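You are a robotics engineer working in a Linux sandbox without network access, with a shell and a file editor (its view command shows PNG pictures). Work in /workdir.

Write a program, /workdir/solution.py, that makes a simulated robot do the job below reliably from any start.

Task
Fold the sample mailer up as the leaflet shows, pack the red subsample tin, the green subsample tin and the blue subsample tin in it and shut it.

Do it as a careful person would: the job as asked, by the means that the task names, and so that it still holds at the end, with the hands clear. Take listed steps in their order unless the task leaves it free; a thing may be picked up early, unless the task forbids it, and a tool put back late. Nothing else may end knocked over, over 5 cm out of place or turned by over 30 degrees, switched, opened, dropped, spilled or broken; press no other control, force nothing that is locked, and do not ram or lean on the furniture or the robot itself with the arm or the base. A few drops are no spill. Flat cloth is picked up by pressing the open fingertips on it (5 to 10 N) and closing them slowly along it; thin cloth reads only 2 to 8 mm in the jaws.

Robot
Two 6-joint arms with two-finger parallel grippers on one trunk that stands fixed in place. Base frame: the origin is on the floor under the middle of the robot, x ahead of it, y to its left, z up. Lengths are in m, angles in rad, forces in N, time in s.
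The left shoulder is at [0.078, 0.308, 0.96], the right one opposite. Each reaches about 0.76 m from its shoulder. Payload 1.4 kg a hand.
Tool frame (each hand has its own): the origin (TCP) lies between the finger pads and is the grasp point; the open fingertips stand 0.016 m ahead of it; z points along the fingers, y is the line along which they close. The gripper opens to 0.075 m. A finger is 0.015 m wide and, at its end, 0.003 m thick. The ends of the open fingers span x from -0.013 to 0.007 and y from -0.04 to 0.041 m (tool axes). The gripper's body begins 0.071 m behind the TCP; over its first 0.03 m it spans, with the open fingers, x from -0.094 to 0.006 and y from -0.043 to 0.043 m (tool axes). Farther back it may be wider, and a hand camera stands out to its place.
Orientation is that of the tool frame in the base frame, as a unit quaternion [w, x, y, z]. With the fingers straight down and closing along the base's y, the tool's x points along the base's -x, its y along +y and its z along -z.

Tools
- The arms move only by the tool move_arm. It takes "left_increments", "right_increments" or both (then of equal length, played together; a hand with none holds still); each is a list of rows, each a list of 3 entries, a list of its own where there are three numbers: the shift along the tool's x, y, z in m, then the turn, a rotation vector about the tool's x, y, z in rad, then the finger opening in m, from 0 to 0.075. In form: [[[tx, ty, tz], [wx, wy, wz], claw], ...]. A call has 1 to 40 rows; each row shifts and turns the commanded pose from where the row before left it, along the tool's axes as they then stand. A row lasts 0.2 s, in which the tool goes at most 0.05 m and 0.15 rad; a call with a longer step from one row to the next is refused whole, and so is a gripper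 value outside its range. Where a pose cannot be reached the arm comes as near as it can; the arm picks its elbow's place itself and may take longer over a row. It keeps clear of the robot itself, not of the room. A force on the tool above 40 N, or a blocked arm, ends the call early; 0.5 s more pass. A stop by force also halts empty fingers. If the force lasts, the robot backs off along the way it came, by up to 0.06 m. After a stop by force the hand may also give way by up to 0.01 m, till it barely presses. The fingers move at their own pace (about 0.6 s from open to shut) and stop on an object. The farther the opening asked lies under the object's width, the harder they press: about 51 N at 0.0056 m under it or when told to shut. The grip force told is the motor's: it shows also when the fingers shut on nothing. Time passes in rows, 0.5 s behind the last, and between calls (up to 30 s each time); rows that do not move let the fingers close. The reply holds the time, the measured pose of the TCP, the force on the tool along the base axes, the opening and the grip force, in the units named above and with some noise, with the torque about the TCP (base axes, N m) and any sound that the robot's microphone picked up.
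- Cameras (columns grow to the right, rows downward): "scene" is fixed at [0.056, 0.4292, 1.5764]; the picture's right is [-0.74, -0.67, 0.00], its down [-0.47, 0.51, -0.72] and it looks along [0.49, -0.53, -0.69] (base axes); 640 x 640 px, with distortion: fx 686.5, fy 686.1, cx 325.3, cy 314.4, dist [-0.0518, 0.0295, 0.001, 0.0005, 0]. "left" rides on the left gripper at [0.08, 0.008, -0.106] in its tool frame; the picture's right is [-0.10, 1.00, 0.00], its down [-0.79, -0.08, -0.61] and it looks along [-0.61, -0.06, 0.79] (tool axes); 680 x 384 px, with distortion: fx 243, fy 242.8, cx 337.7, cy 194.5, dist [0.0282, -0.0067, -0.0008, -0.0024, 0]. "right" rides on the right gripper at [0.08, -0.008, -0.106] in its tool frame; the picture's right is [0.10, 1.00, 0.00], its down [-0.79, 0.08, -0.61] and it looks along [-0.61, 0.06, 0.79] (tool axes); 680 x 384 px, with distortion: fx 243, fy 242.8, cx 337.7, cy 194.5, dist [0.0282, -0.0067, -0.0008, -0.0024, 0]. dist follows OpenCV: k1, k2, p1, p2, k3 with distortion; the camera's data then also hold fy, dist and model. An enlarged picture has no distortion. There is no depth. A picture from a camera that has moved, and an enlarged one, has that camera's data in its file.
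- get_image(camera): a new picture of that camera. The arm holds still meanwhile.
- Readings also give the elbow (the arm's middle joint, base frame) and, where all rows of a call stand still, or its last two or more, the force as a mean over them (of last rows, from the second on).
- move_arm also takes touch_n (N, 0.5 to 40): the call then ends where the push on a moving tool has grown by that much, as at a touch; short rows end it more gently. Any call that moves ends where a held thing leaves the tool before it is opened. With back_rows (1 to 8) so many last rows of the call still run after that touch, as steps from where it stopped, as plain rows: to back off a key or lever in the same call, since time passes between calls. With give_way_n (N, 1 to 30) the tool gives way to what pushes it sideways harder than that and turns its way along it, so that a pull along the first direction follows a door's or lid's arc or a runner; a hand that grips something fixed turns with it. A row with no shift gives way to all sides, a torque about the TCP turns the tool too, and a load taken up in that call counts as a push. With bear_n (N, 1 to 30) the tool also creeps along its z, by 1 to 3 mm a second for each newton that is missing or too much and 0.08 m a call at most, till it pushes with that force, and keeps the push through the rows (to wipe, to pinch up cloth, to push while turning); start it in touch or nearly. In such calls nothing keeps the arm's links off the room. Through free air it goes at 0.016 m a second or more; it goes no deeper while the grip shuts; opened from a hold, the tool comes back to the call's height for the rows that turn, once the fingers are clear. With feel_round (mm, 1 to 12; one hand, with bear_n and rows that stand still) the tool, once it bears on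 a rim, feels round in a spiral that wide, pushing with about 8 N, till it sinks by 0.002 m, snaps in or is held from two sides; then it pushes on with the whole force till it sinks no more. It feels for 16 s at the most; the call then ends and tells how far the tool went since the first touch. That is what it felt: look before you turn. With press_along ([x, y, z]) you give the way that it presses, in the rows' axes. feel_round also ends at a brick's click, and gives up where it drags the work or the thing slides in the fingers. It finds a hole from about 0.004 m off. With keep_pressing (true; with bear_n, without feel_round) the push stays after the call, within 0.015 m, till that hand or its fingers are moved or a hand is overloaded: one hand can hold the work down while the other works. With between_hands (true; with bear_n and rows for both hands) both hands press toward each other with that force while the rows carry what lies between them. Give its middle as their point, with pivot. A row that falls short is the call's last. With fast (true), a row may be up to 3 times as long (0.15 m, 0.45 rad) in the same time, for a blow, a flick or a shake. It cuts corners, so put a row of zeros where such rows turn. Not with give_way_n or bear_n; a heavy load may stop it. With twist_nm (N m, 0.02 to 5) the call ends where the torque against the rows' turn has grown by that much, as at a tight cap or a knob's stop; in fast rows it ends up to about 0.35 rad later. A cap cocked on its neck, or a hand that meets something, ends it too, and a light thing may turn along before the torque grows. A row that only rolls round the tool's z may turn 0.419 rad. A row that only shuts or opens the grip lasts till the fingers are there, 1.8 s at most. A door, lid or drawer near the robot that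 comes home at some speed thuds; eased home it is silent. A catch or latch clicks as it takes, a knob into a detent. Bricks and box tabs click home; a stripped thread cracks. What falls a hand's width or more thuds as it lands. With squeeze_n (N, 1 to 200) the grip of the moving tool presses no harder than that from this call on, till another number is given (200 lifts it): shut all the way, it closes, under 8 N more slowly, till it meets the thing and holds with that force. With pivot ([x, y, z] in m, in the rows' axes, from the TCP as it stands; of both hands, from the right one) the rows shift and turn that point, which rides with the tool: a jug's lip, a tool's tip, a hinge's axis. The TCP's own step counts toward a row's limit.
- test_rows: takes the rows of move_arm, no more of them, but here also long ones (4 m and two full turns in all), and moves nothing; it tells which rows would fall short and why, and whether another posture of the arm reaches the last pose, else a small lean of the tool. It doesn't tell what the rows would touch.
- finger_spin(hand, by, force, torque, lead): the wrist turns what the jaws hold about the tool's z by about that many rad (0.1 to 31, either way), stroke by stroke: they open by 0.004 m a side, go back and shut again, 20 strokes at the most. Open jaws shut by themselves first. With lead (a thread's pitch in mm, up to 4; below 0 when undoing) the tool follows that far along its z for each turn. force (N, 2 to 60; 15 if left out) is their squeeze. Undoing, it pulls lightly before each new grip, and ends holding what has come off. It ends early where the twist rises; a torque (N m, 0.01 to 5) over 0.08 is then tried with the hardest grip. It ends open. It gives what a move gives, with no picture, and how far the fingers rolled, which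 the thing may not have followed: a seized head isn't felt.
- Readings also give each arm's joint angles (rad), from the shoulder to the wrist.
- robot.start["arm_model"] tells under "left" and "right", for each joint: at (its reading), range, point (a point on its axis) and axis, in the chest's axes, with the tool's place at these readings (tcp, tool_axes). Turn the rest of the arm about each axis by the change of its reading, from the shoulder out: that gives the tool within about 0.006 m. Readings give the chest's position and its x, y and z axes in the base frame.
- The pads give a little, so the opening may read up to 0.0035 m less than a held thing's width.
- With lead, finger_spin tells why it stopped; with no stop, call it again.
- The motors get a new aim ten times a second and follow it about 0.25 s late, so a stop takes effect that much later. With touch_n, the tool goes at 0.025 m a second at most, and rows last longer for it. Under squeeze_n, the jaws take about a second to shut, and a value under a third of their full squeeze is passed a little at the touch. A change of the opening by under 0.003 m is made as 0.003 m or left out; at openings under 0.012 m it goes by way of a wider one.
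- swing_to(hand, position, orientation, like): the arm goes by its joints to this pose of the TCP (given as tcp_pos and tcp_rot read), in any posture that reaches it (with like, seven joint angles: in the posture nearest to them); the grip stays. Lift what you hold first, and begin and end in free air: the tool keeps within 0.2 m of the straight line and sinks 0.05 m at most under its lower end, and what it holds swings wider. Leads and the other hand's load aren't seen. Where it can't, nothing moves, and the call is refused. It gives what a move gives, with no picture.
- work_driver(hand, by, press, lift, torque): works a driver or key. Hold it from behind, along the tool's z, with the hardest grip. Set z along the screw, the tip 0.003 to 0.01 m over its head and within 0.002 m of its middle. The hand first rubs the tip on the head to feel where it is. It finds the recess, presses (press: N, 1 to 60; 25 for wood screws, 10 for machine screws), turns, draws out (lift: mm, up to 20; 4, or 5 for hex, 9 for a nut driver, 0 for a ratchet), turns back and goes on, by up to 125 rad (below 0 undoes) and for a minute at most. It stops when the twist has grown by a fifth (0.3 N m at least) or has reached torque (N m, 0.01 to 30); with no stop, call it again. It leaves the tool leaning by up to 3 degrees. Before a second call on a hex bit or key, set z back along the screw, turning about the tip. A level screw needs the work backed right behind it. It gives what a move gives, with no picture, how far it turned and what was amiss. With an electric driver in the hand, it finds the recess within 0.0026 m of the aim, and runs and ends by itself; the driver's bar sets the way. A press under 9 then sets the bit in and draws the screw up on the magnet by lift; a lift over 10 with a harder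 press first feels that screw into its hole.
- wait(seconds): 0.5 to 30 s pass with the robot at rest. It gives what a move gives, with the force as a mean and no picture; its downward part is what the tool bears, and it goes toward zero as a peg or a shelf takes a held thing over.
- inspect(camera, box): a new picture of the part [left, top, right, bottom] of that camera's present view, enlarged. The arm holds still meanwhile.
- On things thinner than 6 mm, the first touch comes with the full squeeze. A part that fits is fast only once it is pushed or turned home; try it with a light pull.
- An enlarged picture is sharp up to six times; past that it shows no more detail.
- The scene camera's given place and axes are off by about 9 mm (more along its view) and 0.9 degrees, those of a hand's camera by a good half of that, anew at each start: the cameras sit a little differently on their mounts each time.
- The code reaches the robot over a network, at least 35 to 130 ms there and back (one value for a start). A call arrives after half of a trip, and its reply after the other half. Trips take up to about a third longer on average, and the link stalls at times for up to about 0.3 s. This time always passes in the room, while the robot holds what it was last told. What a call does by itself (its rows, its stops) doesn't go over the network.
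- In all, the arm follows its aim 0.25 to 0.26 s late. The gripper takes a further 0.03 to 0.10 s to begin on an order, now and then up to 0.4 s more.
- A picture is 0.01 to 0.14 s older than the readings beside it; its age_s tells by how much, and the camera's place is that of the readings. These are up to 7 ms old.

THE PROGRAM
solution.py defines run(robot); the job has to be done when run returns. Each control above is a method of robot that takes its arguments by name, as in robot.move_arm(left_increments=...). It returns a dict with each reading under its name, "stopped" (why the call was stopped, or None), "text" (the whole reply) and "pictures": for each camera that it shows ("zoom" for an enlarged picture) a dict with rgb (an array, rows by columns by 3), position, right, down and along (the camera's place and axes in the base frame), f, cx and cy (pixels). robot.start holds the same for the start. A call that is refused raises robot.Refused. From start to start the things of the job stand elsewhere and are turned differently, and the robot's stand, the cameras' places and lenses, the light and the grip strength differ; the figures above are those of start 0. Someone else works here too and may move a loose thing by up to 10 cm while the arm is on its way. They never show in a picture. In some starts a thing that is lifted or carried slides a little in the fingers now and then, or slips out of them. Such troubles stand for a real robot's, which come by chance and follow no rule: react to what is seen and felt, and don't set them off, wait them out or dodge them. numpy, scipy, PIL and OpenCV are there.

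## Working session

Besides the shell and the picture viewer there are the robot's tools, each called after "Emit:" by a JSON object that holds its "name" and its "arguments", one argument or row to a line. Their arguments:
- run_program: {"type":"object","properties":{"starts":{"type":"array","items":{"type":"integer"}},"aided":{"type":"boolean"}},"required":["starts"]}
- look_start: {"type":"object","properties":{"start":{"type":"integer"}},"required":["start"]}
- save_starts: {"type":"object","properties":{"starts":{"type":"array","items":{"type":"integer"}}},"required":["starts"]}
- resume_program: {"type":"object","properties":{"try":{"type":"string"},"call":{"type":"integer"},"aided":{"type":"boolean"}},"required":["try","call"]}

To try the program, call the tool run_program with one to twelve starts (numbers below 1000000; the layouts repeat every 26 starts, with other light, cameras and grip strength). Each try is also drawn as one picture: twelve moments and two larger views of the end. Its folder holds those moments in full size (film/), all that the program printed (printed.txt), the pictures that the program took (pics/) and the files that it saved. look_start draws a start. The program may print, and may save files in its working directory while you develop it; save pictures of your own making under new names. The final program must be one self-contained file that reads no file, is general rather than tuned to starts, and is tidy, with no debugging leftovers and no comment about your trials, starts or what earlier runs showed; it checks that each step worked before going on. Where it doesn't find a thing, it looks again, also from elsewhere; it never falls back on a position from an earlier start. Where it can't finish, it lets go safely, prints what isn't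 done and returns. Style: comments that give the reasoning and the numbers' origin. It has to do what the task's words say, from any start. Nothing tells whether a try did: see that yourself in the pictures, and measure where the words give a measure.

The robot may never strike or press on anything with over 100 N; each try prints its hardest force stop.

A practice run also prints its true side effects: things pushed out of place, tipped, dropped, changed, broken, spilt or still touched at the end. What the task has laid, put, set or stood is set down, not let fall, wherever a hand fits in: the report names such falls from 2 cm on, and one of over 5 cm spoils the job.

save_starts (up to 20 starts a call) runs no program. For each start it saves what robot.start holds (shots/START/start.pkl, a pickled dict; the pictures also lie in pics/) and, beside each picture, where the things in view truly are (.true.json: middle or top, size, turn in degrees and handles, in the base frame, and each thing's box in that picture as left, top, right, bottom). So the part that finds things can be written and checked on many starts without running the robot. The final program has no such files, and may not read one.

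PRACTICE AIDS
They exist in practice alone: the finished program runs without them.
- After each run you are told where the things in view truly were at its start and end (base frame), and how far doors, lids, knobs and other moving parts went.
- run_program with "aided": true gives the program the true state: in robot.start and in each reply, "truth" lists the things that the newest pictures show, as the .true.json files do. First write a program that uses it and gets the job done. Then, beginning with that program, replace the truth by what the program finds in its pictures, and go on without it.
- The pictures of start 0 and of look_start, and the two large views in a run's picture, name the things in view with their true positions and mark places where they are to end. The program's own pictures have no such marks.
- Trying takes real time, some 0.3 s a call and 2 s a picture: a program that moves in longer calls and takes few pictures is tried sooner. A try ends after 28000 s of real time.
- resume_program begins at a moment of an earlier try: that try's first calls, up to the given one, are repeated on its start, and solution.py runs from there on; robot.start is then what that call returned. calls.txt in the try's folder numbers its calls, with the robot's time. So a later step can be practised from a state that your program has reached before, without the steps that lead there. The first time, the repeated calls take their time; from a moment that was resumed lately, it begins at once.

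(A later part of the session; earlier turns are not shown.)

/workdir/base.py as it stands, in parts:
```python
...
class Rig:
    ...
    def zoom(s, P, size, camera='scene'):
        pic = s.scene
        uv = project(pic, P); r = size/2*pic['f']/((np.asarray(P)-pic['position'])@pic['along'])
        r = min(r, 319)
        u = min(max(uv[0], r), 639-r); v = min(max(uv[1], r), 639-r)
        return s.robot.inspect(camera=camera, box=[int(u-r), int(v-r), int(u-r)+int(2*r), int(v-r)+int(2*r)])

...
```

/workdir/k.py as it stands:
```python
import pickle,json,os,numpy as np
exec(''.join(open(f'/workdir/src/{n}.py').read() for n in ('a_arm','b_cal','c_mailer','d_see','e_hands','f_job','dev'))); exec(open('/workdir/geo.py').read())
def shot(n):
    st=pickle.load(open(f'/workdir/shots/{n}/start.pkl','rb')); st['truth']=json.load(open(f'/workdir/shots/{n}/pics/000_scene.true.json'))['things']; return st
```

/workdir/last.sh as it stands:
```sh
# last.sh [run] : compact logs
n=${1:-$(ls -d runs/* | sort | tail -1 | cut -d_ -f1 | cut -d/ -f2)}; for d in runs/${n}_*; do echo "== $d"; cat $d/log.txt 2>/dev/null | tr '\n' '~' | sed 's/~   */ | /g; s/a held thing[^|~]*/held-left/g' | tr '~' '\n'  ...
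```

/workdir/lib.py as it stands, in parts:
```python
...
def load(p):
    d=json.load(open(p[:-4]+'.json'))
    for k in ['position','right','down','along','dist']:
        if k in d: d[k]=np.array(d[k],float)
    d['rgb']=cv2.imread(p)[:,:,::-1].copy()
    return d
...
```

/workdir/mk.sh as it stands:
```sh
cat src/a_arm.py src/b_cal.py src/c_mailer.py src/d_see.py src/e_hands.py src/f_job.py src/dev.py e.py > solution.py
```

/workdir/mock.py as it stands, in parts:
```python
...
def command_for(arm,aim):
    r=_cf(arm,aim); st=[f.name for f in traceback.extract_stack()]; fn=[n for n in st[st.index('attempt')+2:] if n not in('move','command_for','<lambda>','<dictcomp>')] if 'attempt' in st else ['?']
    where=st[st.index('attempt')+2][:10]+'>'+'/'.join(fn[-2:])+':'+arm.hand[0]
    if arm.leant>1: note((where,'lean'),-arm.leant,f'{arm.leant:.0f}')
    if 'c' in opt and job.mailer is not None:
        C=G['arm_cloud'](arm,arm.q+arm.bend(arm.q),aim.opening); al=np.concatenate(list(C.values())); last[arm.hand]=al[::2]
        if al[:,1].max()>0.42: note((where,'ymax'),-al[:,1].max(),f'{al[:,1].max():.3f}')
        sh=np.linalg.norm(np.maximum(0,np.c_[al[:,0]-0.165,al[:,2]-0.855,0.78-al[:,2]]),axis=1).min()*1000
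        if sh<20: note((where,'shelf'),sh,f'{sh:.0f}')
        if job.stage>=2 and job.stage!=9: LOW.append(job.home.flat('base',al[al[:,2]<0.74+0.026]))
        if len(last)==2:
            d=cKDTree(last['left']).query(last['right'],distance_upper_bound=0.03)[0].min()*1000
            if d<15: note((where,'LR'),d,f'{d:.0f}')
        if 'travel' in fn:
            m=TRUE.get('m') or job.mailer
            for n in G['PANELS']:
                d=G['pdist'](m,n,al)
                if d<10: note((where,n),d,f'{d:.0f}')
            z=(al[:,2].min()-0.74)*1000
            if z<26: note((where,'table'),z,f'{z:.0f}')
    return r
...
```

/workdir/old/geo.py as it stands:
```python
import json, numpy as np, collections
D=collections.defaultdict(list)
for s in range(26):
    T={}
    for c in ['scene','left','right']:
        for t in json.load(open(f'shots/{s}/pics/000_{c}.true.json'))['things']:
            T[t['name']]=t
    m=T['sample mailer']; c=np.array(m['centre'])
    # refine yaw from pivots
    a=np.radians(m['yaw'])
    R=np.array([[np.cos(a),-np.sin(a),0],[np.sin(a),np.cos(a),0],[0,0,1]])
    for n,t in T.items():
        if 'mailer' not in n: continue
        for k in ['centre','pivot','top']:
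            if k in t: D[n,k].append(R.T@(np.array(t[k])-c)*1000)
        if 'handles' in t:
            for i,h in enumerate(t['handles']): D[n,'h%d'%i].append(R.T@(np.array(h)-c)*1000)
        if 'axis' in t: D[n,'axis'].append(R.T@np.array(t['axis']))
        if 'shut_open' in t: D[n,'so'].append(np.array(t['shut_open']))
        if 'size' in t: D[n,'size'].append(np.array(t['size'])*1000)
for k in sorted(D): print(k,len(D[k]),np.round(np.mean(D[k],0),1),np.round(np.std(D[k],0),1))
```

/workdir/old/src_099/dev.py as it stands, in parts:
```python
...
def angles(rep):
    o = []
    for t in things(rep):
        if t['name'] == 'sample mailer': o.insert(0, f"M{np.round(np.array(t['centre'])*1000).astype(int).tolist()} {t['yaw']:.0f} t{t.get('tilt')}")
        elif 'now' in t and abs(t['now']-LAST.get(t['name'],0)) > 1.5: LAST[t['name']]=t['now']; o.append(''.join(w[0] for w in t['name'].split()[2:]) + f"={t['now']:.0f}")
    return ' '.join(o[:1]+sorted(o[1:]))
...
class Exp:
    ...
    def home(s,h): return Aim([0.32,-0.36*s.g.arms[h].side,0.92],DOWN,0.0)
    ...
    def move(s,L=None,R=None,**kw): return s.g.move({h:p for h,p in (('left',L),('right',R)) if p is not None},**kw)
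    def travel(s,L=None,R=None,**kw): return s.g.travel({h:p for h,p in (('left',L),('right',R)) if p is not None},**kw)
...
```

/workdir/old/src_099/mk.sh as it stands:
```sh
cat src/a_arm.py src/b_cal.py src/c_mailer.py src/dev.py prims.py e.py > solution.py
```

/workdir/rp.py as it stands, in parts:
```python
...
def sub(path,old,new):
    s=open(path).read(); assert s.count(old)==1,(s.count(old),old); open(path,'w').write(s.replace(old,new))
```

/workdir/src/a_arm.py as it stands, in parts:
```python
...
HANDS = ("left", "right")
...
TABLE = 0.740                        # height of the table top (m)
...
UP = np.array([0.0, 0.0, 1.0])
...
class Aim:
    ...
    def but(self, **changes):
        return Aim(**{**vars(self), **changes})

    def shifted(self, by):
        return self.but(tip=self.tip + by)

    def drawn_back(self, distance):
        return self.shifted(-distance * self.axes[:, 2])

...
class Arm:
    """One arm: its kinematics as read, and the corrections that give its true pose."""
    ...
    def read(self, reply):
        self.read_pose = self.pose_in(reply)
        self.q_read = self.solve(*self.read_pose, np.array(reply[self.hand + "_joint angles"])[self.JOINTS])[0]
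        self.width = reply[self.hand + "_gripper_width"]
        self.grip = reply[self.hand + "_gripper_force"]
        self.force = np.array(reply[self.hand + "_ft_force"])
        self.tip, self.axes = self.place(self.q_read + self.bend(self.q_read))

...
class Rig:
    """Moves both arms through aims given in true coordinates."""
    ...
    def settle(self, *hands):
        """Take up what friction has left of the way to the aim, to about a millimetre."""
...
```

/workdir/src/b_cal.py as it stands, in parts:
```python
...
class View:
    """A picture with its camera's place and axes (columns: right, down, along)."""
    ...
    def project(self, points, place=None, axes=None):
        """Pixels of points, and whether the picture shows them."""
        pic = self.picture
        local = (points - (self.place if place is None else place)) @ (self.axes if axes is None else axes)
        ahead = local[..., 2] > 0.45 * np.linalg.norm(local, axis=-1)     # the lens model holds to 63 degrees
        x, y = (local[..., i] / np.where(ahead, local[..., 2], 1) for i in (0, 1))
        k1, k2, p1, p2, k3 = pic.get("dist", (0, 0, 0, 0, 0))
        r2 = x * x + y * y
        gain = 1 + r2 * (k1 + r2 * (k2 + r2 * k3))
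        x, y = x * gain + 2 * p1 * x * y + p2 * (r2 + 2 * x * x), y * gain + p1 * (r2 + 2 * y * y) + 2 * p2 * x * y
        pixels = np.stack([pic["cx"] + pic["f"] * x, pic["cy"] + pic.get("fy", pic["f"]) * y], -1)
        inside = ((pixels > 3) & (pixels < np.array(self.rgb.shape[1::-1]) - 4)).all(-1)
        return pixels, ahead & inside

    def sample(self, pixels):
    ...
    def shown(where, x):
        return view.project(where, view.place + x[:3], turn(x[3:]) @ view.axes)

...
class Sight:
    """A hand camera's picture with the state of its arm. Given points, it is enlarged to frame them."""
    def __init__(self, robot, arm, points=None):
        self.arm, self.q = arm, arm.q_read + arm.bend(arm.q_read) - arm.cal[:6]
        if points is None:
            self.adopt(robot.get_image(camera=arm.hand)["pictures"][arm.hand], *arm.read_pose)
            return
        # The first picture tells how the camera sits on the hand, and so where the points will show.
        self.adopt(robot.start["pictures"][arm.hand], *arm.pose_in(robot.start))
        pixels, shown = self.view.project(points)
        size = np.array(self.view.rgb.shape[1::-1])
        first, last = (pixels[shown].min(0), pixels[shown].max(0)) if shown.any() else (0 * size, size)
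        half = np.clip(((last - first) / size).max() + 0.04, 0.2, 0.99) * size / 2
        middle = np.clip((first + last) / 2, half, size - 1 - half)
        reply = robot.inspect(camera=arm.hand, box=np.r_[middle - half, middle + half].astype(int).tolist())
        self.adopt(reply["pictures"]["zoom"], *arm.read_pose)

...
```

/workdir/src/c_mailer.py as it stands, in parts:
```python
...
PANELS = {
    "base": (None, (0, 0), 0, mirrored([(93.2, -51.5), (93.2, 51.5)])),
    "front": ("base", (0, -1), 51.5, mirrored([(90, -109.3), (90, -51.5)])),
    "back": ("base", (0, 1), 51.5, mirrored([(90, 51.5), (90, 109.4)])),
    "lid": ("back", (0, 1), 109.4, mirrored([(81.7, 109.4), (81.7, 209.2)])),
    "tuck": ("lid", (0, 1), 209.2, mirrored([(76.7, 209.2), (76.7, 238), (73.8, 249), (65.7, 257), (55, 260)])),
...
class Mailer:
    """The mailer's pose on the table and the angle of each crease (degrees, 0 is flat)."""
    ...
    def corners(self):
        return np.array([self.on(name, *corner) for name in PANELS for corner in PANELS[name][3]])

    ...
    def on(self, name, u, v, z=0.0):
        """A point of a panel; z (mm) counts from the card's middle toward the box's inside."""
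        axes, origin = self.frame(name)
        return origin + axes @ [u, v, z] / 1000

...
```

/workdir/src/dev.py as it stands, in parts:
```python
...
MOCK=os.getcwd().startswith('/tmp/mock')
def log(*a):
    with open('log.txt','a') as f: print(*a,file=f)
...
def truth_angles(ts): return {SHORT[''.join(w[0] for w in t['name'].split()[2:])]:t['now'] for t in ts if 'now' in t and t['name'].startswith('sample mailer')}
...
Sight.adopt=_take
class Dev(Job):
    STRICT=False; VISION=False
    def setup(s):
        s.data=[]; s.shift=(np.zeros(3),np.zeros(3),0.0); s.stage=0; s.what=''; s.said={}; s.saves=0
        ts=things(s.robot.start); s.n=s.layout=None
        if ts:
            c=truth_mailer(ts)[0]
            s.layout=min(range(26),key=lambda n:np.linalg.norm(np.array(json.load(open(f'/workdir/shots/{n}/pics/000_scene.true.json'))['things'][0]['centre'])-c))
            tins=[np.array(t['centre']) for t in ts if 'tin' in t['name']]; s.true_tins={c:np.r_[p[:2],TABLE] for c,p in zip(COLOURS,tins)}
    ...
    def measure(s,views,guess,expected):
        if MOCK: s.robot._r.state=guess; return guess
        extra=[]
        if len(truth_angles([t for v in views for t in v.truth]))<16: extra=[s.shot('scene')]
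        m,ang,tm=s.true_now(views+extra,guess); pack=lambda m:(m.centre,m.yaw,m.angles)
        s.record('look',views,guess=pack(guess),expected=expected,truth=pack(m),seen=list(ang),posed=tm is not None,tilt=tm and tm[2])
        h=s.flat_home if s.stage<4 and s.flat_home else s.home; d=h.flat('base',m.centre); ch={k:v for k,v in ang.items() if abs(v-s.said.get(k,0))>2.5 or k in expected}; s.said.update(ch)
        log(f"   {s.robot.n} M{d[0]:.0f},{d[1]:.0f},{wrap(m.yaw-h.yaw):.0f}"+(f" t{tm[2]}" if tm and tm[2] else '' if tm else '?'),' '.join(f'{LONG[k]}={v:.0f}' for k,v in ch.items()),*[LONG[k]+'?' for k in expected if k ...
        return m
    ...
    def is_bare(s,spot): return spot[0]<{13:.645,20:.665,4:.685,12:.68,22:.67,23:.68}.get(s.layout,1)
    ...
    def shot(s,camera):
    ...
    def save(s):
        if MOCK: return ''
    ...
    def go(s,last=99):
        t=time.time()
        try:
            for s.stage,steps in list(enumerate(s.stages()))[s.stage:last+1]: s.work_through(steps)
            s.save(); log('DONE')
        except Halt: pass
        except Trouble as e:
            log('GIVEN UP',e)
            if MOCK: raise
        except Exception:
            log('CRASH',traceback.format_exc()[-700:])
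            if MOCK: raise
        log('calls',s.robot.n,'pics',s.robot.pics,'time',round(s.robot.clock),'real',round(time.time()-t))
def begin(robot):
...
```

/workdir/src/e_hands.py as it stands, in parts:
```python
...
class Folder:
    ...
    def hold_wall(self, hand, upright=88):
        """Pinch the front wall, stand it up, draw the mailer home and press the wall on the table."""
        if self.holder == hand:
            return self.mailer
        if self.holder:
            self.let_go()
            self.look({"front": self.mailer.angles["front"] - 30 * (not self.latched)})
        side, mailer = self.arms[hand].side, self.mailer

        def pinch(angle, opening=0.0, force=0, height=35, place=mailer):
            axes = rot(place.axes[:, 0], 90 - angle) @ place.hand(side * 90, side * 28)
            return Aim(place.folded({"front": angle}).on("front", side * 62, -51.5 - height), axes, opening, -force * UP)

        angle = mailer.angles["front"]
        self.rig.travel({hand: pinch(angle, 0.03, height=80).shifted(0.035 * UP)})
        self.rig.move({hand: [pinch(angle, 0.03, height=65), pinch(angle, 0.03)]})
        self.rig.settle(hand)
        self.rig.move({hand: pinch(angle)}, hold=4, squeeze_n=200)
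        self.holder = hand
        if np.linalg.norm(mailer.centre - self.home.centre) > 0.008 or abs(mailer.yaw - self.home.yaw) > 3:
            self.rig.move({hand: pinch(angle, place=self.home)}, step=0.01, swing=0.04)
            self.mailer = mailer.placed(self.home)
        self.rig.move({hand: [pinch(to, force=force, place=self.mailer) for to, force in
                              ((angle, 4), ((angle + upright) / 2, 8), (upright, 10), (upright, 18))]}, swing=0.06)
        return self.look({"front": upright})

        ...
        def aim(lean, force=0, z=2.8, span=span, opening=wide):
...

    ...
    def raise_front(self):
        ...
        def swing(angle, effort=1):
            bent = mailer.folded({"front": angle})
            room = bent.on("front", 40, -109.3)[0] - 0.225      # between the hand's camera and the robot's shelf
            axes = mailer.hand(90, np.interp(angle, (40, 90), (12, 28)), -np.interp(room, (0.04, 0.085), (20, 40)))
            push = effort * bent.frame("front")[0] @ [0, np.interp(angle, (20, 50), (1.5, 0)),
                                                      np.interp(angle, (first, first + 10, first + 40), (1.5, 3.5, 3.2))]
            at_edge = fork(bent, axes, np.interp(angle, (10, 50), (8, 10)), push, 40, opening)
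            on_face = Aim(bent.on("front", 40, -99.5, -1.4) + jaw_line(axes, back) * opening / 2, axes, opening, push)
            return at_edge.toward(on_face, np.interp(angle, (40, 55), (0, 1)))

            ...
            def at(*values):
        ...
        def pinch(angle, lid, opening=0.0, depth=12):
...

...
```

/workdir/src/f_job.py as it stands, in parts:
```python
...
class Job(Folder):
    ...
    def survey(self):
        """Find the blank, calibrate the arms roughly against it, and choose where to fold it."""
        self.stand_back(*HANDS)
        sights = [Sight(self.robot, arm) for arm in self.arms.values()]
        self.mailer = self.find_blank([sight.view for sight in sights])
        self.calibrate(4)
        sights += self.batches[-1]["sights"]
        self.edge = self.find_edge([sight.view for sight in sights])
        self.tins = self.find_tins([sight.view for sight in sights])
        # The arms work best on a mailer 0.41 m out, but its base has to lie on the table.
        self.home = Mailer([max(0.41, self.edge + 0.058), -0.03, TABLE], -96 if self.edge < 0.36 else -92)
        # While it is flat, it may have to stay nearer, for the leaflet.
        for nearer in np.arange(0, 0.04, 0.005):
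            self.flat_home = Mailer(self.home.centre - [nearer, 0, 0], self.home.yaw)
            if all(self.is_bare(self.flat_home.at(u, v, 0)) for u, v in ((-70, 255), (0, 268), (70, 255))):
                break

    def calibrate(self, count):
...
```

View /workdir/v/m.png

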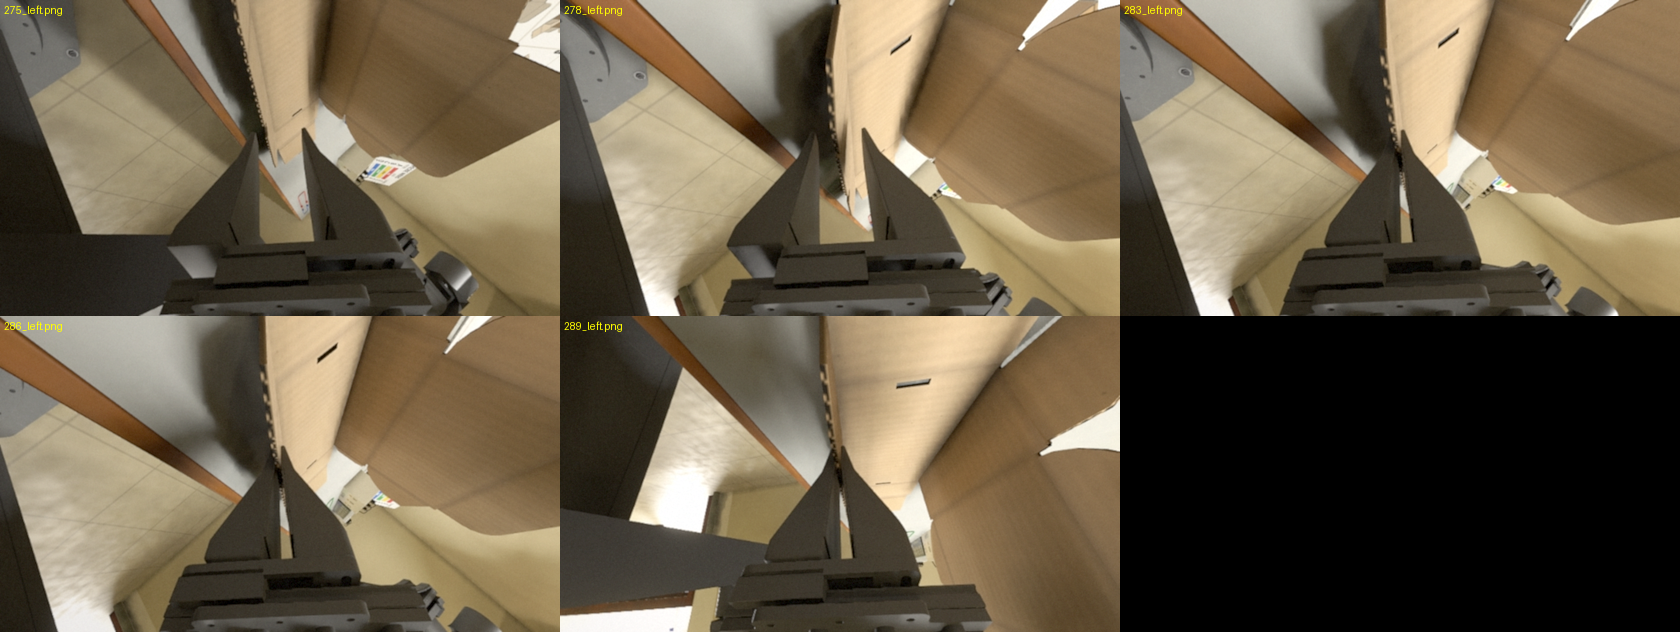

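```bash
cd /workdir; cat > /tmp/t.py <<'E'
exec(open('k.py').read())
d='runs/106_start15'; D=pickle.load(open(d+'/data.pkl','rb'))
fs=sorted((f for f in glob.glob(d+'/pics/*.json') if not f.split('/')[-1].startswith('000_') and 'true' not in f),key=lambda p:int(p.split('/')[-1].split('_')[0]))
st=pickle.load(open(d+'/state_0.pkl','rb'))['start']
for call in (112,235):
  e=min(D,key=lambda e:abs(e['call']-call)); g=Mailer(*e['guess'])
  for h,(i,pl,ax) in zip(HANDS,e['views']):
    J=json.load(open(fs[i])); A=Arm(st,h); V=View(st['pictures'][h]); ma=A.read_pose[1].T@V.axes; R=e['hands'][h][1]@ma
    px,ok=V.project(g.corners(),pl,R); print(h,'corners',px[ok].min(0).round(),px[ok].max(0).round(),ok.mean().round(2),'zoom f',J['f'],J['cx'],J['cy'],'axis px',V.project((pl+ax[:,2])[None],pl,R)[0].round(),{k:J[k] for k in J if k not in('position','right','down','along','f','cx','cy')})
E
python3 /tmp/t.py; python3 -c "
from PIL import Image; import glob
print({Image.open(f).size for f in glob.glob('/workdir/runs/106_start15/pics/*zoom.png')})"
```

```text
left corners [49. 27.] [336. 230.] 0.95 zoom f 431.7 585.8 309.3 axis px [[338. 195.]] {'age_s': 0.1}
right corners [349.  10.] [654. 230.] 1.0 zoom f 401.7 126.0 315.9 axis px [[337. 195.]] {'age_s': 0.087}
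left corners [5. 4.] [337. 243.] 0.9 zoom f 404.2 546.1 294.2 axis px [[339. 195.]] {'age_s': 0.089}
right corners [354.  20.] [671. 236.] 0.96 zoom f 408.8 116.5 305.0 axis px [[336. 195.]] {'age_s': 0.11}
{(680, 385)}
```

```bash
cd /workdir; cat > ds.py <<'E'
# dataset access for the perception
exec(open('/workdir/k.py').read())
from PIL import Image
_F={}
def files(d):
    if d not in _F: _F[d]=sorted((f for f in glob.glob(d+'/pics/*.png') if not f.split('/')[-1].startswith('000_')),key=lambda p:int(p.split('/')[-1].split('_')[0]))
    return _F[d]
def load_view(d,v):
    f=files(d)[v[0]]; J=json.load(open(f[:-3]+'json')); J['rgb']=np.array(Image.open(f).convert('RGB')); V=View(J); V.place,V.axes=v[1],v[2]; V.file=f; return V
def entries(pat,kind='look'):
    for d in sorted(sum([glob.glob('/workdir/runs/'+p+'*') for p in pat.split(',')],[])):
        if os.path.exists(d+'/data.pkl'):
            for e in pickle.load(open(d+'/data.pkl','rb')):
                if e['kind']==kind: yield d,e
E
cat > /tmp/t.py <<'E'
exec(open('ds.py').read())
H=np.zeros((3,2,200,200))
for d,e in entries('106'):
    if len(e['seen'])<12 or not e['posed']: continue
    m=Mailer(*e['truth'])
    for i,v in enumerate(e['views']):
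        V=load_view(d,v); mask=np.zeros(V.rgb.shape[:2],np.uint8)
        if e['holder']==HANDS[i]: continue
        for n in PANELS:
            px,ok=V.project(np.array([m.on(n,*c) for c in PANELS[n][3]])); cv2.fillConvexPoly(mask,px.astype(np.int32),1)
        L=np.log(V.rgb+4); a=L[...,0]-L[...,1]; b=L[...,1]-L[...,2]; k=np.ones((11,11))
        out=cv2.dilate(mask,k)==0; inn=cv2.erode(mask,k)>0
        t=out&(V.rgb[...,1]>100)&(a+b<0.3); a0,b0=np.median(a[t]),np.median(b[t])
        if e['call']<120: print(d[-7:],i,round(a0,3),round(b0,3),np.median(V.rgb[...,1][t]).round(),np.median(a[inn]-a0).round(3),np.median(b[inn]-b0).round(3))
        for c,sel in ((0,inn),(2,out)):
            H[c,0]+=np.histogram2d((a-a0)[sel],(b-b0)[sel],200,[[-.2,.8],[-.2,.8]])[0]
            H[c,1]+=np.histogram2d(L[...,1][sel],(a-a0)[sel],200,[[2,5.6],[-.2,.8]])[0]
H[1]=0.5*(H[0]); im=np.log1p(H); im=np.hstack([np.moveaxis(im[:,j],0,-1) for j in (0,1)]); im=cv2.resize((255*(im/im.max())**1.5).astype(np.uint8),None,fx=3,fy=3,interpolation=0); im[::60]=90; im[:,::60]=90
Image.fromarray(im).save('v/m.png')
E
python3 /tmp/t.py | awk 'NR<3||NR%4==1'
```

```text
start13 0 0.033 0.154 107.0 0.178 0.245
start13 1 -0.008 0.151 105.0 0.177 0.245
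```

View /workdir/v/m.png

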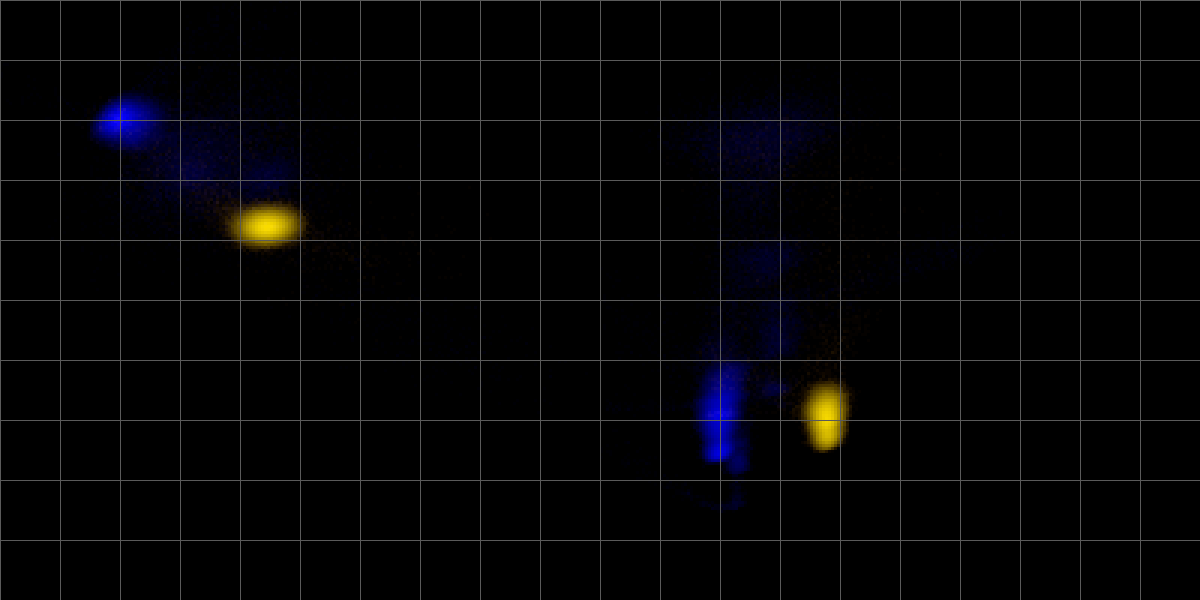

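```bash
cd /workdir; python3 - <<'E'
from rp import sub
p='src/b_cal.py'
sub(p,'''        pixels, shown = self.view.project(points)
        size = np.array(self.view.rgb.shape[1::-1])
        first, last = (pixels[shown].min(0), pixels[shown].max(0)) if shown.any() else (0 * size, size)
''','''        size = np.array(self.view.rgb.shape[1::-1])
        pixels = np.clip(self.view.project(points)[0], 0, size)
        first, last = pixels.min(0), pixels.max(0)
''')
sub(p,'''        ahead = local[..., 2] > 0.45 * np.linalg.norm(local, axis=-1)     # the lens model holds to 63 degrees
        x, y = (local[..., i] / np.where(ahead, local[..., 2], 1) for i in (0, 1))
        k1, k2, p1, p2, k3 = pic.get("dist", (0, 0, 0, 0, 0))
        r2 = x * x + y * y
        gain = 1 + r2 * (k1 + r2 * (k2 + r2 * k3))
        x, y = x * gain + 2 * p1 * x * y + p2 * (r2 + 2 * x * x), y * gain + p1 * (r2 + 2 * y * y) + 2 * p2 * x * y
        pixels = np.stack([pic["cx"] + pic["f"] * x, pic["cy"] + pic.get("fy", pic["f"]) * y], -1)
        inside = ((pixels > 3) & (pixels < np.array(self.rgb.shape[1::-1]) - 4)).all(-1)
        return pixels, ahead & inside
''','''        depth = np.maximum(local[..., 2], 0.2 * np.linalg.norm(local, axis=-1))     # what lies behind goes far aside
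        x, y = local[..., 0] / depth, local[..., 1] / depth
        if "dist" in pic:
            k1, k2, p1, p2, k3 = pic["dist"]
            r2 = np.minimum(x * x + y * y, 3)       # the lens model holds to the picture's corners only
            gain = 1 + r2 * (k1 + r2 * (k2 + r2 * k3))
            x, y = x * gain + 2 * p1 * x * y + p2 * (r2 + 2 * x * x), y * gain + p1 * (r2 + 2 * y * y) + 2 * p2 * x * y
        pixels = np.stack([pic["cx"] + pic["f"] * x, pic["cy"] + pic.get("fy", pic["f"]) * y], -1)
        return pixels, ((pixels > 3) & (pixels < np.array(self.rgb.shape[1::-1]) - 4)).all(-1)
''')
p='src/e_hands.py'
sub(p,'''        angle = mailer.angles["front"]
        self.rig.travel({hand: pinch(angle, 0.03, height=80).shifted(0.035 * UP)})
        self.rig.move({hand: [pinch(angle, 0.03, height=65), pinch(angle, 0.03)]})
        self.rig.settle(hand)
        self.rig.move({hand: pinch(angle)}, hold=4, squeeze_n=200)
''','''        # Leaning by over 28 degrees, the hand would come close to the robot's shelf.
        angle = max(mailer.angles["front"], 62)
        astride_it = pinch(angle, 0.044).but(tip=pinch(mailer.angles["front"], height=46).tip)
        self.rig.travel({hand: astride_it.drawn_back(0.05)})
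        self.rig.move({hand: astride_it.drawn_back(0.02)}, step=0.015)
        self.rig.settle(hand)
        self.rig.move({hand: astride_it.drawn_back(-0.012)}, step=0.008)
        self.rig.settle(hand)
        self.rig.move({hand: [pinch(angle, 0.02), pinch(angle)]}, hold=4, squeeze_n=200)
''')
p='src/f_job.py'
sub(p,'''        self.home = Mailer([max(0.41, self.edge + 0.058), -0.03, TABLE], -96 if self.edge < 0.36 else -92)
        # While it is flat, it may have to stay nearer, for the leaflet.
        for nearer in np.arange(0, 0.04, 0.005):
            self.flat_home = Mailer(self.home.centre - [nearer, 0, 0], self.home.yaw)
            if all(self.is_bare(self.flat_home.at(u, v, 0)) for u, v in ((-70, 255), (0, 268), (70, 255))):
                break
''','''        self.home = Mailer([max(0.42, self.edge + 0.058), -0.03, TABLE], -96 if self.edge < 0.36 else -92)
        # While it is flat, it may have to stay nearer, for the leaflet. And a finger that closes on
        # the front wall's edge must not catch the table's edge just before it.
        for nearer in (0, -10, 10, 20, 30, 40, 45):
            self.flat_home = Mailer(self.home.centre - [nearer / 1000, 0, 0], self.home.yaw)
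            if (not -0.008 < self.flat_home.at(35, -109.3, 0)[0] - self.edge < 0.022
                    and all(self.is_bare(self.flat_home.at(u, v, 0)) for u, v in ((-70, 255), (0, 268), (70, 255)))):
                break
''')
sub(p,"work best on a mailer 0.41 m out","work best on a mailer 0.42 m out")
p='src/dev.py'
sub(p,'''        if len(truth_angles([t for v in views for t in v.truth]))<16: extra=[s.shot('scene')]
''','''        for name in (*expected,'front','back'):
            for h in sorted(HANDS,key=lambda h:(h==s.holder,not name.startswith(h))):
                if name not in truth_angles([t for v in views+extra for t in v.truth]):
                    extra.append(Sight(s.robot,s.arms[h],np.array([guess.on(name,*c) for c in PANELS[name][3]])).view)
''')
sub(p,'''class Dev(Job):''','''MOVES=[]
_send=Rig.send; _move=Rig.move
def _logged(self,paths,**kw):
    q0={h:self.arms[h].q.copy() for h in paths}; r=_move(self,paths,**kw)
    if not MOCK:
        st=[f.name for f in traceback.extract_stack()][-3:-1]
        for h in paths:
            A=self.arms[h]; MOVES.append(dict(h=h,call=self.robot.n,by=st,kw=kw,q0=q0[h],q=A.q,err=A.q_read-A.q,lead=A.lead,play=A.play,tip=A.tip-A.aim.tip,push=A.aim.push,extra=A.extra,stop=r,at=A.aim.tip))
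    return r
Rig.move=_logged
class Dev(Job):''')
sub(p,"        log('calls',s.robot.n","        pickle.dump(MOVES,open('moves.pkl','wb'))\n        log('calls',s.robot.n")
E
cat > e.py <<'E'
def run(robot): j=begin(robot); j.STRICT=True; j.go()
E
sh mk.sh; python3 mock.py 15,13,2 c
```

```text
15 ok calls 487 time 823 rows 2547 pics 92
    raise_fron>raise_front/_logged:r shelf 7
    raise_fron>crank/_logged:r shelf 16, LR 12
13 ok calls 517 time 868 rows 2700 pics 98
    put_aside>put_aside/_logged:l shelf 18
    crack_back>crack_back/_logged:r shelf 12
    raise_fron>raise_front/_logged:r shelf 17
    raise_fron>crank/_logged:r LR 12
    raise_back>raise_back/_logged:r lean 5, shelf 10
    pack>pick_tin/_logged:l shelf 18
2 ok calls 510 time 860 rows 2671 pics 96
    raise_fron>raise_front/_logged:r shelf 10
    raise_fron>crank/_logged:r shelf 18, LR 12
```

```bash
cd /workdir; sed -i 's/-109.3)\[0\] - 0.225 /-109.3)[0] - 0.235 /' src/e_hands.py; sed -i "s/if n not in('move',/if n not in('move','_logged',/" mock.py; sh mk.sh; python3 mock.py 15,13 c last=3
```

```text
15 ok calls 117 time 209 rows 718 pics 20
    raise_fron>raise_front:r shelf 14
    raise_fron>raise_front/crank:r LR 12
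13 ok calls 147 time 254 rows 869 pics 26
    put_aside>put_aside:l shelf 18
    crack_back>crack_back:r shelf 12
    raise_fron>raise_front:r shelf 17
    raise_fron>raise_front/crank:r LR 12
    raise_back>raise_back:r lean 5, shelf 10
```

Emit:
{"name": "run_program", "arguments": {
  "starts": [15,14,13],
  "aided": true
}}

```text
start 15: the program ran to its end; ended at 173 s after 101 calls; force stops 1, the hardest at 40 N; side effects: mailer is still touched; mailer front is still touched; picture: runs/108_start15/film.png
truly, at the start (base frame, m): sample mailer middle [0.427, -0.042, 0.741], turned -97.0 degrees; subsample tin middle [0.498, 0.216, 0.749], turned -120.0 degrees; sample mailer inside top [0.431, -0.042, 0.743], turned -97.0 degrees; subsample tin middle [0.609, 0.157, 0.749], turned -179.0 degrees; subsample tin middle [0.563, -0.313, 0.749], turned -100.0 degrees; sample mailer left front ear middle [0.361, 0.079, 0.741], turned to -0.0 degrees (shut 90.0, open 0.0); sample mailer left inner wall middle [0.448, 0.144, 0.741], turned to -0.0 degrees (shut 90.0, open 0.0); sample mailer left wall top middle [0.445, 0.112, 0.741], turned to -0.0 degrees (shut 90.0, open 0.0); sample mailer left outer wall middle [0.441, 0.08, 0.741], turned to -0.0 degrees (shut 90.0, open 0.0); sample mailer right front ear middle [0.336, -0.144, 0.741], turned to -0.0 degrees (shut 90.0, open 0.0); sample mailer front wall middle [0.347, -0.032, 0.741], turned to 0.0 degrees (shut 90.0, open 0.0); sample mailer right outer wall middle [0.413, -0.163, 0.741], turned to -0.0 degrees (shut 90.0, open 0.0); sample mailer left back ear middle [0.518, 0.061, 0.741], turned to 0.0 degrees (shut 90.0, open 0.0); sample mailer right wall top middle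 [0.409, -0.195, 0.741], turned to -0.0 degrees (shut 90.0, open 0.0); sample mailer right inner wall middle [0.406, -0.227, 0.741], turned to -0.0 degrees (shut 90.0, open 0.0); sample mailer right back ear middle [0.493, -0.162, 0.741], turned to 0.0 degrees (shut 90.0, open 0.0)
truly, at the end (base frame, m): sample mailer middle [0.427, -0.041, 0.741], turned -96.0 degrees; subsample tin middle [0.587, 0.255, 0.749], turned -113.0 degrees; sample mailer inside top [0.431, -0.041, 0.743], turned -96.0 degrees; subsample tin middle [0.609, 0.157, 0.749], turned -179.0 degrees; subsample tin middle [0.563, -0.313, 0.749], turned -100.0 degrees; sample mailer front wall middle [0.347, -0.032, 0.742], turned to 0.3 degrees (shut 90.0, open 0.0); sample mailer right front ear middle [0.336, -0.144, 0.742], turned to 0.2 degrees (shut 90.0, open 0.0); sample mailer right outer wall middle [0.413, -0.163, 0.742], turned to 0.4 degrees (shut 90.0, open 0.0); sample mailer right wall top middle [0.41, -0.195, 0.742], turned to -0.9 degrees (shut 90.0, open 0.0); sample mailer left front ear middle [0.361, 0.08, 0.742], turned to 0.0 degrees (shut 90.0, open 0.0); sample mailer back wall middle [0.507, -0.05, 0.742], turned to -0.0 degrees (shut 90.0, open 0.0); sample mailer right inner wall middle [0.406, -0.226, 0.747], turned to 11.1 degrees (shut 90.0, open 0.0); sample mailer left outer wall middle [0.44, 0.081, 0.742], turned to 0.2 degrees (shut 90.0, open 0.0); sample mailer right back ear middle [0.493, -0.161, 0.742], turned to 0.1 degrees (shut 90.0, open 0.0); sample mailer left wall top middle [0.444, 0.113, 0.742], turned to -0.6 degrees (shut 90.0, open 0.0); sample mailer left back ear middle [0.518, 0.062, 0.742], turned to 0.0 degrees (shut 90.0, open 0.0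)
truly, parts that move: sample mailer left front ear turns from 90 (shut) to 0 (open) degrees: -0 at the start, -0 to -0 on the way, 0 at the end; sample mailer left inner wall turns from 90 (shut) to 0 (open) degrees: -0 at the start, -0 to 37.6 on the way, 12.9 at the end; sample mailer left wall top turns from 90 (shut) to 0 (open) degrees: -0 at the start, -0.6 to 3.3 on the way, -0.6 at the end; sample mailer left outer wall turns from 90 (shut) to 0 (open) degrees: -0 at the start, -0.2 to 0.2 on the way, 0.2 at the end; sample mailer right front ear turns from 90 (shut) to 0 (open) degrees: -0 at the start, -0 to 0.2 on the way, 0.2 at the end; sample mailer front wall turns from 90 (shut) to 0 (open) degrees: 0 at the start, 0 to 0.3 on the way, 0.3 at the end; sample mailer right outer wall turns from 90 (shut) to 0 (open) degrees: -0 at the start, -0.1 to 0.4 on the way, 0.4 at the end; sample mailer left back ear turns from 90 (shut) to 0 (open) degrees: 0 at the start, 0 to 0 on the way, 0 at the end

start 14: the program ran to its end; ended at 192 s after 119 calls; force stops 1, the hardest at 40 N; side effects: mailer is still touched; mailer front is still touched; picture: runs/108_start14/film.png
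truly, at the start (base frame, m): sample mailer middle [0.415, -0.036, 0.741], turned -94.0 degrees; subsample tin middle [0.647, 0.247, 0.749], turned -32.0 degrees; sample mailer inside top [0.419, -0.037, 0.743], turned -94.0 degrees; subsample tin middle [0.669, 0.095, 0.749], turned 157.0 degrees; subsample tin middle [0.541, -0.316, 0.749], turned -140.0 degrees; sample mailer right front ear middle [0.329, -0.143, 0.741], turned to -0.0 degrees (shut 90.0, open 0.0); sample mailer right wall top middle [0.405, -0.191, 0.741], turned to -0.0 degrees (shut 90.0, open 0.0); sample mailer right outer wall middle [0.407, -0.158, 0.741], turned to -0.0 degrees (shut 90.0, open 0.0); sample mailer right inner wall middle [0.402, -0.222, 0.741], turned to -0.0 degrees (shut 90.0, open 0.0); sample mailer right back ear middle [0.486, -0.154, 0.741], turned to 0.0 degrees (shut 90.0, open 0.0); sample mailer front wall middle [0.335, -0.031, 0.741], turned to -0.0 degrees (shut 90.0, open 0.0); sample mailer back wall middle [0.496, -0.042, 0.741], turned to -0.0 degrees (shut 90.0, open 0.0); sample mailer right lid wing middle [0.568, -0.15, 0.741], turned to 0.0 degrees (shut 90.0, open 0.0); sample mailer left front ear middle [0.344, 0.081, 0.741], turned to -0.0 degrees (shut 90.0, open 0.0); sample mailer lid middle [0.574, -0.047, 0.741], turned to -0.0 degrees (shut 90.0, open 0.0); sample mailer left outer wall middle [0.423, 0.086, 0.741], turned to -0.0 degrees (shut 90.0, open 0.0)
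truly, at the end (base frame, m): sample mailer middle [0.415, -0.029, 0.742], turned -95.0 degrees; subsample tin middle [0.647, 0.247, 0.749], turned -32.0 degrees; sample mailer inside top [0.419, -0.03, 0.743], turned -95.0 degrees; subsample tin middle [0.579, 0.156, 0.749], turned 160.0 degrees; subsample tin middle [0.541, -0.316, 0.749], turned -140.0 degrees; sample mailer front wall middle [0.336, -0.022, 0.742], turned to 0.4 degrees (shut 90.0, open 0.0); sample mailer right front ear middle [0.327, -0.134, 0.742], turned to 0.3 degrees (shut 90.0, open 0.0); sample mailer right outer wall middle [0.405, -0.151, 0.742], turned to 0.8 degrees (shut 90.0, open 0.0); sample mailer left front ear middle [0.347, 0.09, 0.742], turned to 0.1 degrees (shut 90.0, open 0.0); sample mailer right wall top middle [0.402, -0.184, 0.742], turned to -0.8 degrees (shut 90.0, open 0.0); sample mailer back wall middle [0.496, -0.037, 0.742], turned to -0.0 degrees (shut 90.0, open 0.0); sample mailer right inner wall middle [0.399, -0.215, 0.747], turned to 9.8 degrees (shut 90.0, open 0.0); sample mailer left outer wall middle [0.426, 0.093, 0.742], turned to 0.2 degrees (shut 90.0, open 0.0); sample mailer right back ear middle [0.484, -0.148, 0.742], turned to 0.1 degrees (shut 90.0, open 0.0); sample mailer left wall top middle [0.429, 0.125, 0.742], turned to -0.8 degrees (shut 90.0, open 0.0); sample mailer left back ear middle [0.504, 0.076, 0.742], turned to 0.0 degrees (shut 90.0, open 0.0)
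truly, parts that move: sample mailer right front ear turns from 90 (shut) to 0 (open) degrees: -0 at the start, -0 to 0.3 on the way, 0.3 at the end; sample mailer right wall top turns from 90 (shut) to 0 (open) degrees: -0 at the start, -1.4 to 0.2 on the way, -0.8 at the end; sample mailer right outer wall turns from 90 (shut) to 0 (open) degrees: -0 at the start, -0.1 to 0.9 on the way, 0.8 at the end; sample mailer right inner wall turns from 90 (shut) to 0 (open) degrees: -0 at the start, -0 to 11.1 on the way, 9.8 at the end; sample mailer right back ear turns from 90 (shut) to 0 (open) degrees: 0 at the start, 0 to 0.1 on the way, 0.1 at the end; sample mailer front wall turns from 90 (shut) to 0 (open) degrees: -0 at the start, -0 to 0.5 on the way, 0.4 at the end; sample mailer back wall turns from 90 (shut) to 0 (open) degrees: -0 at the start, -0.1 to -0 on the way, -0 at the end; sample mailer right lid wing turns from 90 (shut) to 0 (open) degrees: 0 at the start, 0 to 0 on the way, 0 at the end

start 13: the program ran to its end; ended at 231 s after 162 calls; force stops 1, the hardest at 40 N; side effects: mailer is still touched; mailer front is still touched; picture: runs/108_start13/film.png
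truly, at the start (base frame, m): sample mailer middle [0.375, -0.171, 0.741], turned -136.0 degrees; subsample tin middle [0.294, 0.106, 0.749], turned -40.0 degrees; sample mailer inside top [0.378, -0.174, 0.743], turned -136.0 degrees; subsample tin middle [0.541, 0.161, 0.749], turned 125.0 degrees; subsample tin middle [0.544, -0.459, 0.749], turned 126.0 degrees; sample mailer right outer wall middle [0.286, -0.255, 0.741], turned to -0.0 degrees (shut 90.0, open 0.0); sample mailer right wall top middle [0.263, -0.278, 0.741], turned to -0.0 degrees (shut 90.0, open 0.0); sample mailer right back ear middle [0.348, -0.306, 0.741], turned to 0.0 degrees (shut 90.0, open 0.0); sample mailer right front ear middle [0.239, -0.191, 0.741], turned to -0.0 degrees (shut 90.0, open 0.0); sample mailer back wall middle [0.431, -0.229, 0.741], turned to -0.0 degrees (shut 90.0, open 0.0); sample mailer front wall middle [0.32, -0.113, 0.741], turned to 0.0 degrees (shut 90.0, open 0.0); sample mailer right inner wall middle [0.24, -0.299, 0.741], turned to -0.0 degrees (shut 90.0, open 0.0); sample mailer right lid wing middle [0.411, -0.357, 0.741], turned to 0.0 degrees (shut 90.0, open 0.0); sample mailer lid middle [0.485, -0.286, 0.741], turned to -0.0 degrees (shut 90.0, open 0.0); sample mailer left outer wall middle [0.464, -0.086, 0.741], turned to -0.0 degrees (shut 90.0, open 0.0); sample mailer left back ear middle [0.511, -0.15, 0.741], turned to 0.0 degrees (shut 90.0, open 0.0)
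truly, at the end (base frame, m): sample mailer middle [0.37, -0.024, 0.741], turned -96.0 degrees; subsample tin middle [0.301, 0.342, 0.749], turned 9.0 degrees; sample mailer inside top [0.374, -0.024, 0.743], turned -96.0 degrees; subsample tin middle [0.571, 0.164, 0.749], turned 127.0 degrees; subsample tin middle [0.544, -0.459, 0.749], turned 126.0 degrees; sample mailer front wall middle [0.29, -0.015, 0.742], turned to 0.3 degrees (shut 90.0, open 0.0); sample mailer right front ear middle [0.279, -0.127, 0.742], turned to 0.1 degrees (shut 90.0, open 0.0); sample mailer right outer wall middle [0.356, -0.146, 0.742], turned to 0.3 degrees (shut 90.0, open 0.0); sample mailer right wall top middle [0.353, -0.178, 0.742], turned to -0.7 degrees (shut 90.0, open 0.0); sample mailer left front ear middle [0.304, 0.097, 0.742], turned to 0.0 degrees (shut 90.0, open 0.0); sample mailer back wall middle [0.45, -0.033, 0.742], turned to 0.0 degrees (shut 90.0, open 0.0); sample mailer right inner wall middle [0.349, -0.208, 0.748], turned to 12.5 degrees (shut 90.0, open 0.0); sample mailer left outer wall middle [0.383, 0.098, 0.742], turned to 0.1 degrees (shut 90.0, open 0.0); sample mailer right back ear middle [0.436, -0.144, 0.742], turned to 0.2 degrees (shut 90.0, open 0.0); sample mailer left wall top middle [0.387, 0.13, 0.742], turned to -0.5 degrees (shut 90.0, open 0.0); sample mailer left back ear middle [0.461, 0.079, 0.742], turned to 0.0 degrees (shut 90.0, open 0.0)
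truly, parts that move: sample mailer right outer wall turns from 90 (shut) to 0 (open) degrees: -0 at the start, -0.2 to 0.3 on the way, 0.3 at the end; sample mailer right wall top turns from 90 (shut) to 0 (open) degrees: -0 at the start, -0.8 to 4.3 on the way, -0.7 at the end; sample mailer right back ear turns from 90 (shut) to 0 (open) degrees: 0 at the start, 0 to 0.2 on the way, 0.2 at the end; sample mailer right front ear turns from 90 (shut) to 0 (open) degrees: -0 at the start, -0 to 0.1 on the way, 0.1 at the end; sample mailer back wall turns from 90 (shut) to 0 (open) degrees: -0 at the start, -0.1 to 0.1 on the way, 0 at the end; sample mailer front wall turns from 90 (shut) to 0 (open) degrees: 0 at the start, -0.1 to 0.3 on the way, 0.3 at the end; sample mailer right inner wall turns from 90 (shut) to 0 (open) degrees: -0 at the start, -0 to 37.1 on the way, 12.5 at the end; sample mailer right lid wing turns from 90 (shut) to 0 (open) degrees: 0 at the start, 0 to 0 on the way, 0 at the end
```

```bash
cd /workdir; sh last.sh "" 260
```

```text
== runs/108_start13
0 find the mailer and the tins | cal [ 0.  -2.8] -0.43 miss 1.3 0.8 0.8 0.2 1.1 0.6 1.1 0.7
22 put the red tin aside | tin [0. 0.] 0 | tin [ 5. -0.] 0
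38 put the green tin aside | tin [0. 0.] 0 | tin [-6. -0.] 0
53 slide the blank within reach | 62 M-15,-18,-38  | 73 M-7,-35,-5  | 84 M-3,-7,-2  | 95 M-1,-3,-1 
95 calibrate the arms | cal [ 0.  -3.2] -0.07 miss 1.9 0.8 1.5 0.6 1.0 1.5 1.1 0.6 1.3 1.1 1.2 0.6
122 crease the left side flap | 138 M-3,-3,-0 liw=13
138 crease the right side flap | 154 M-2,-3,-0 riw=12
154 crease the front wall | STOP 160 row 4 (right hand): force at 40 N (the readin | TROUBLE 160 stopped in row 4 (right hand): the force on t pry_front/pry/_logged/move/send | 162 M-2,-5,-0 
calls 162 pics 62 time 231 real 138
== runs/108_start14
0 find the mailer and the tins | cal [15.3 -1.8] -0.29 miss 0.4 14.0 44.2 0.5 1.1 0.8 1.4 1.7
22 put the green tin aside | tin [0. 0.] 0 | tin [-5. -7.] 0
38 slide the blank within reach | 47 M-0,1,1 
47 calibrate the arms | cal [5.9 1.8] 0.3 miss 0.6 1.6 0.5 1.4 0.5 0.9 1.4 0.5 1.6 0.8 0.6 19.0
74 slide the blank within reach | 83 M-1,-1,1 
83 crease the left side flap | 97 M-3,-0,1 liw=12
97 crease the right side flap | 111 M-2,1,1 riw=10
111 crease the front wall | STOP 117 row 5 (right hand): force at 40 N (the readin | TROUBLE 117 stopped in row 5 (right hand): the force on t pry_front/pry/_logged/move/send | 119 M-3,1,1 
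calls 119 pics 42 time 192 real 100
== runs/108_start15
0 find the mailer and the tins | cal [5.2 1.6] 0.39 miss 1.2 1.1 1.4 0.9 0.7 0.7 0.8 0.7
22 put the red tin aside | tin [0. 0.] 0 | tin [ 0. -2.] 0
38 calibrate the arms | cal [4.1 2.3] 0.36 miss 1.1 0.8 1.0 1.9 1.5 1.1 0.9 0.7 0.9 0.6 1.3 60.3
65 crease the left side flap | 79 M7,3,0 liw=13
79 crease the right side flap | 93 M8,4,0 riw=11
93 crease the front wall | STOP 99 row 4 (right hand): force at 40 N (the readin | TROUBLE 99 stopped in row 4 (right hand): the force on t pry_front/pry/_logged/move/send | 101 M9,2,0 
calls 101 pics 34 time 173 real 89
```

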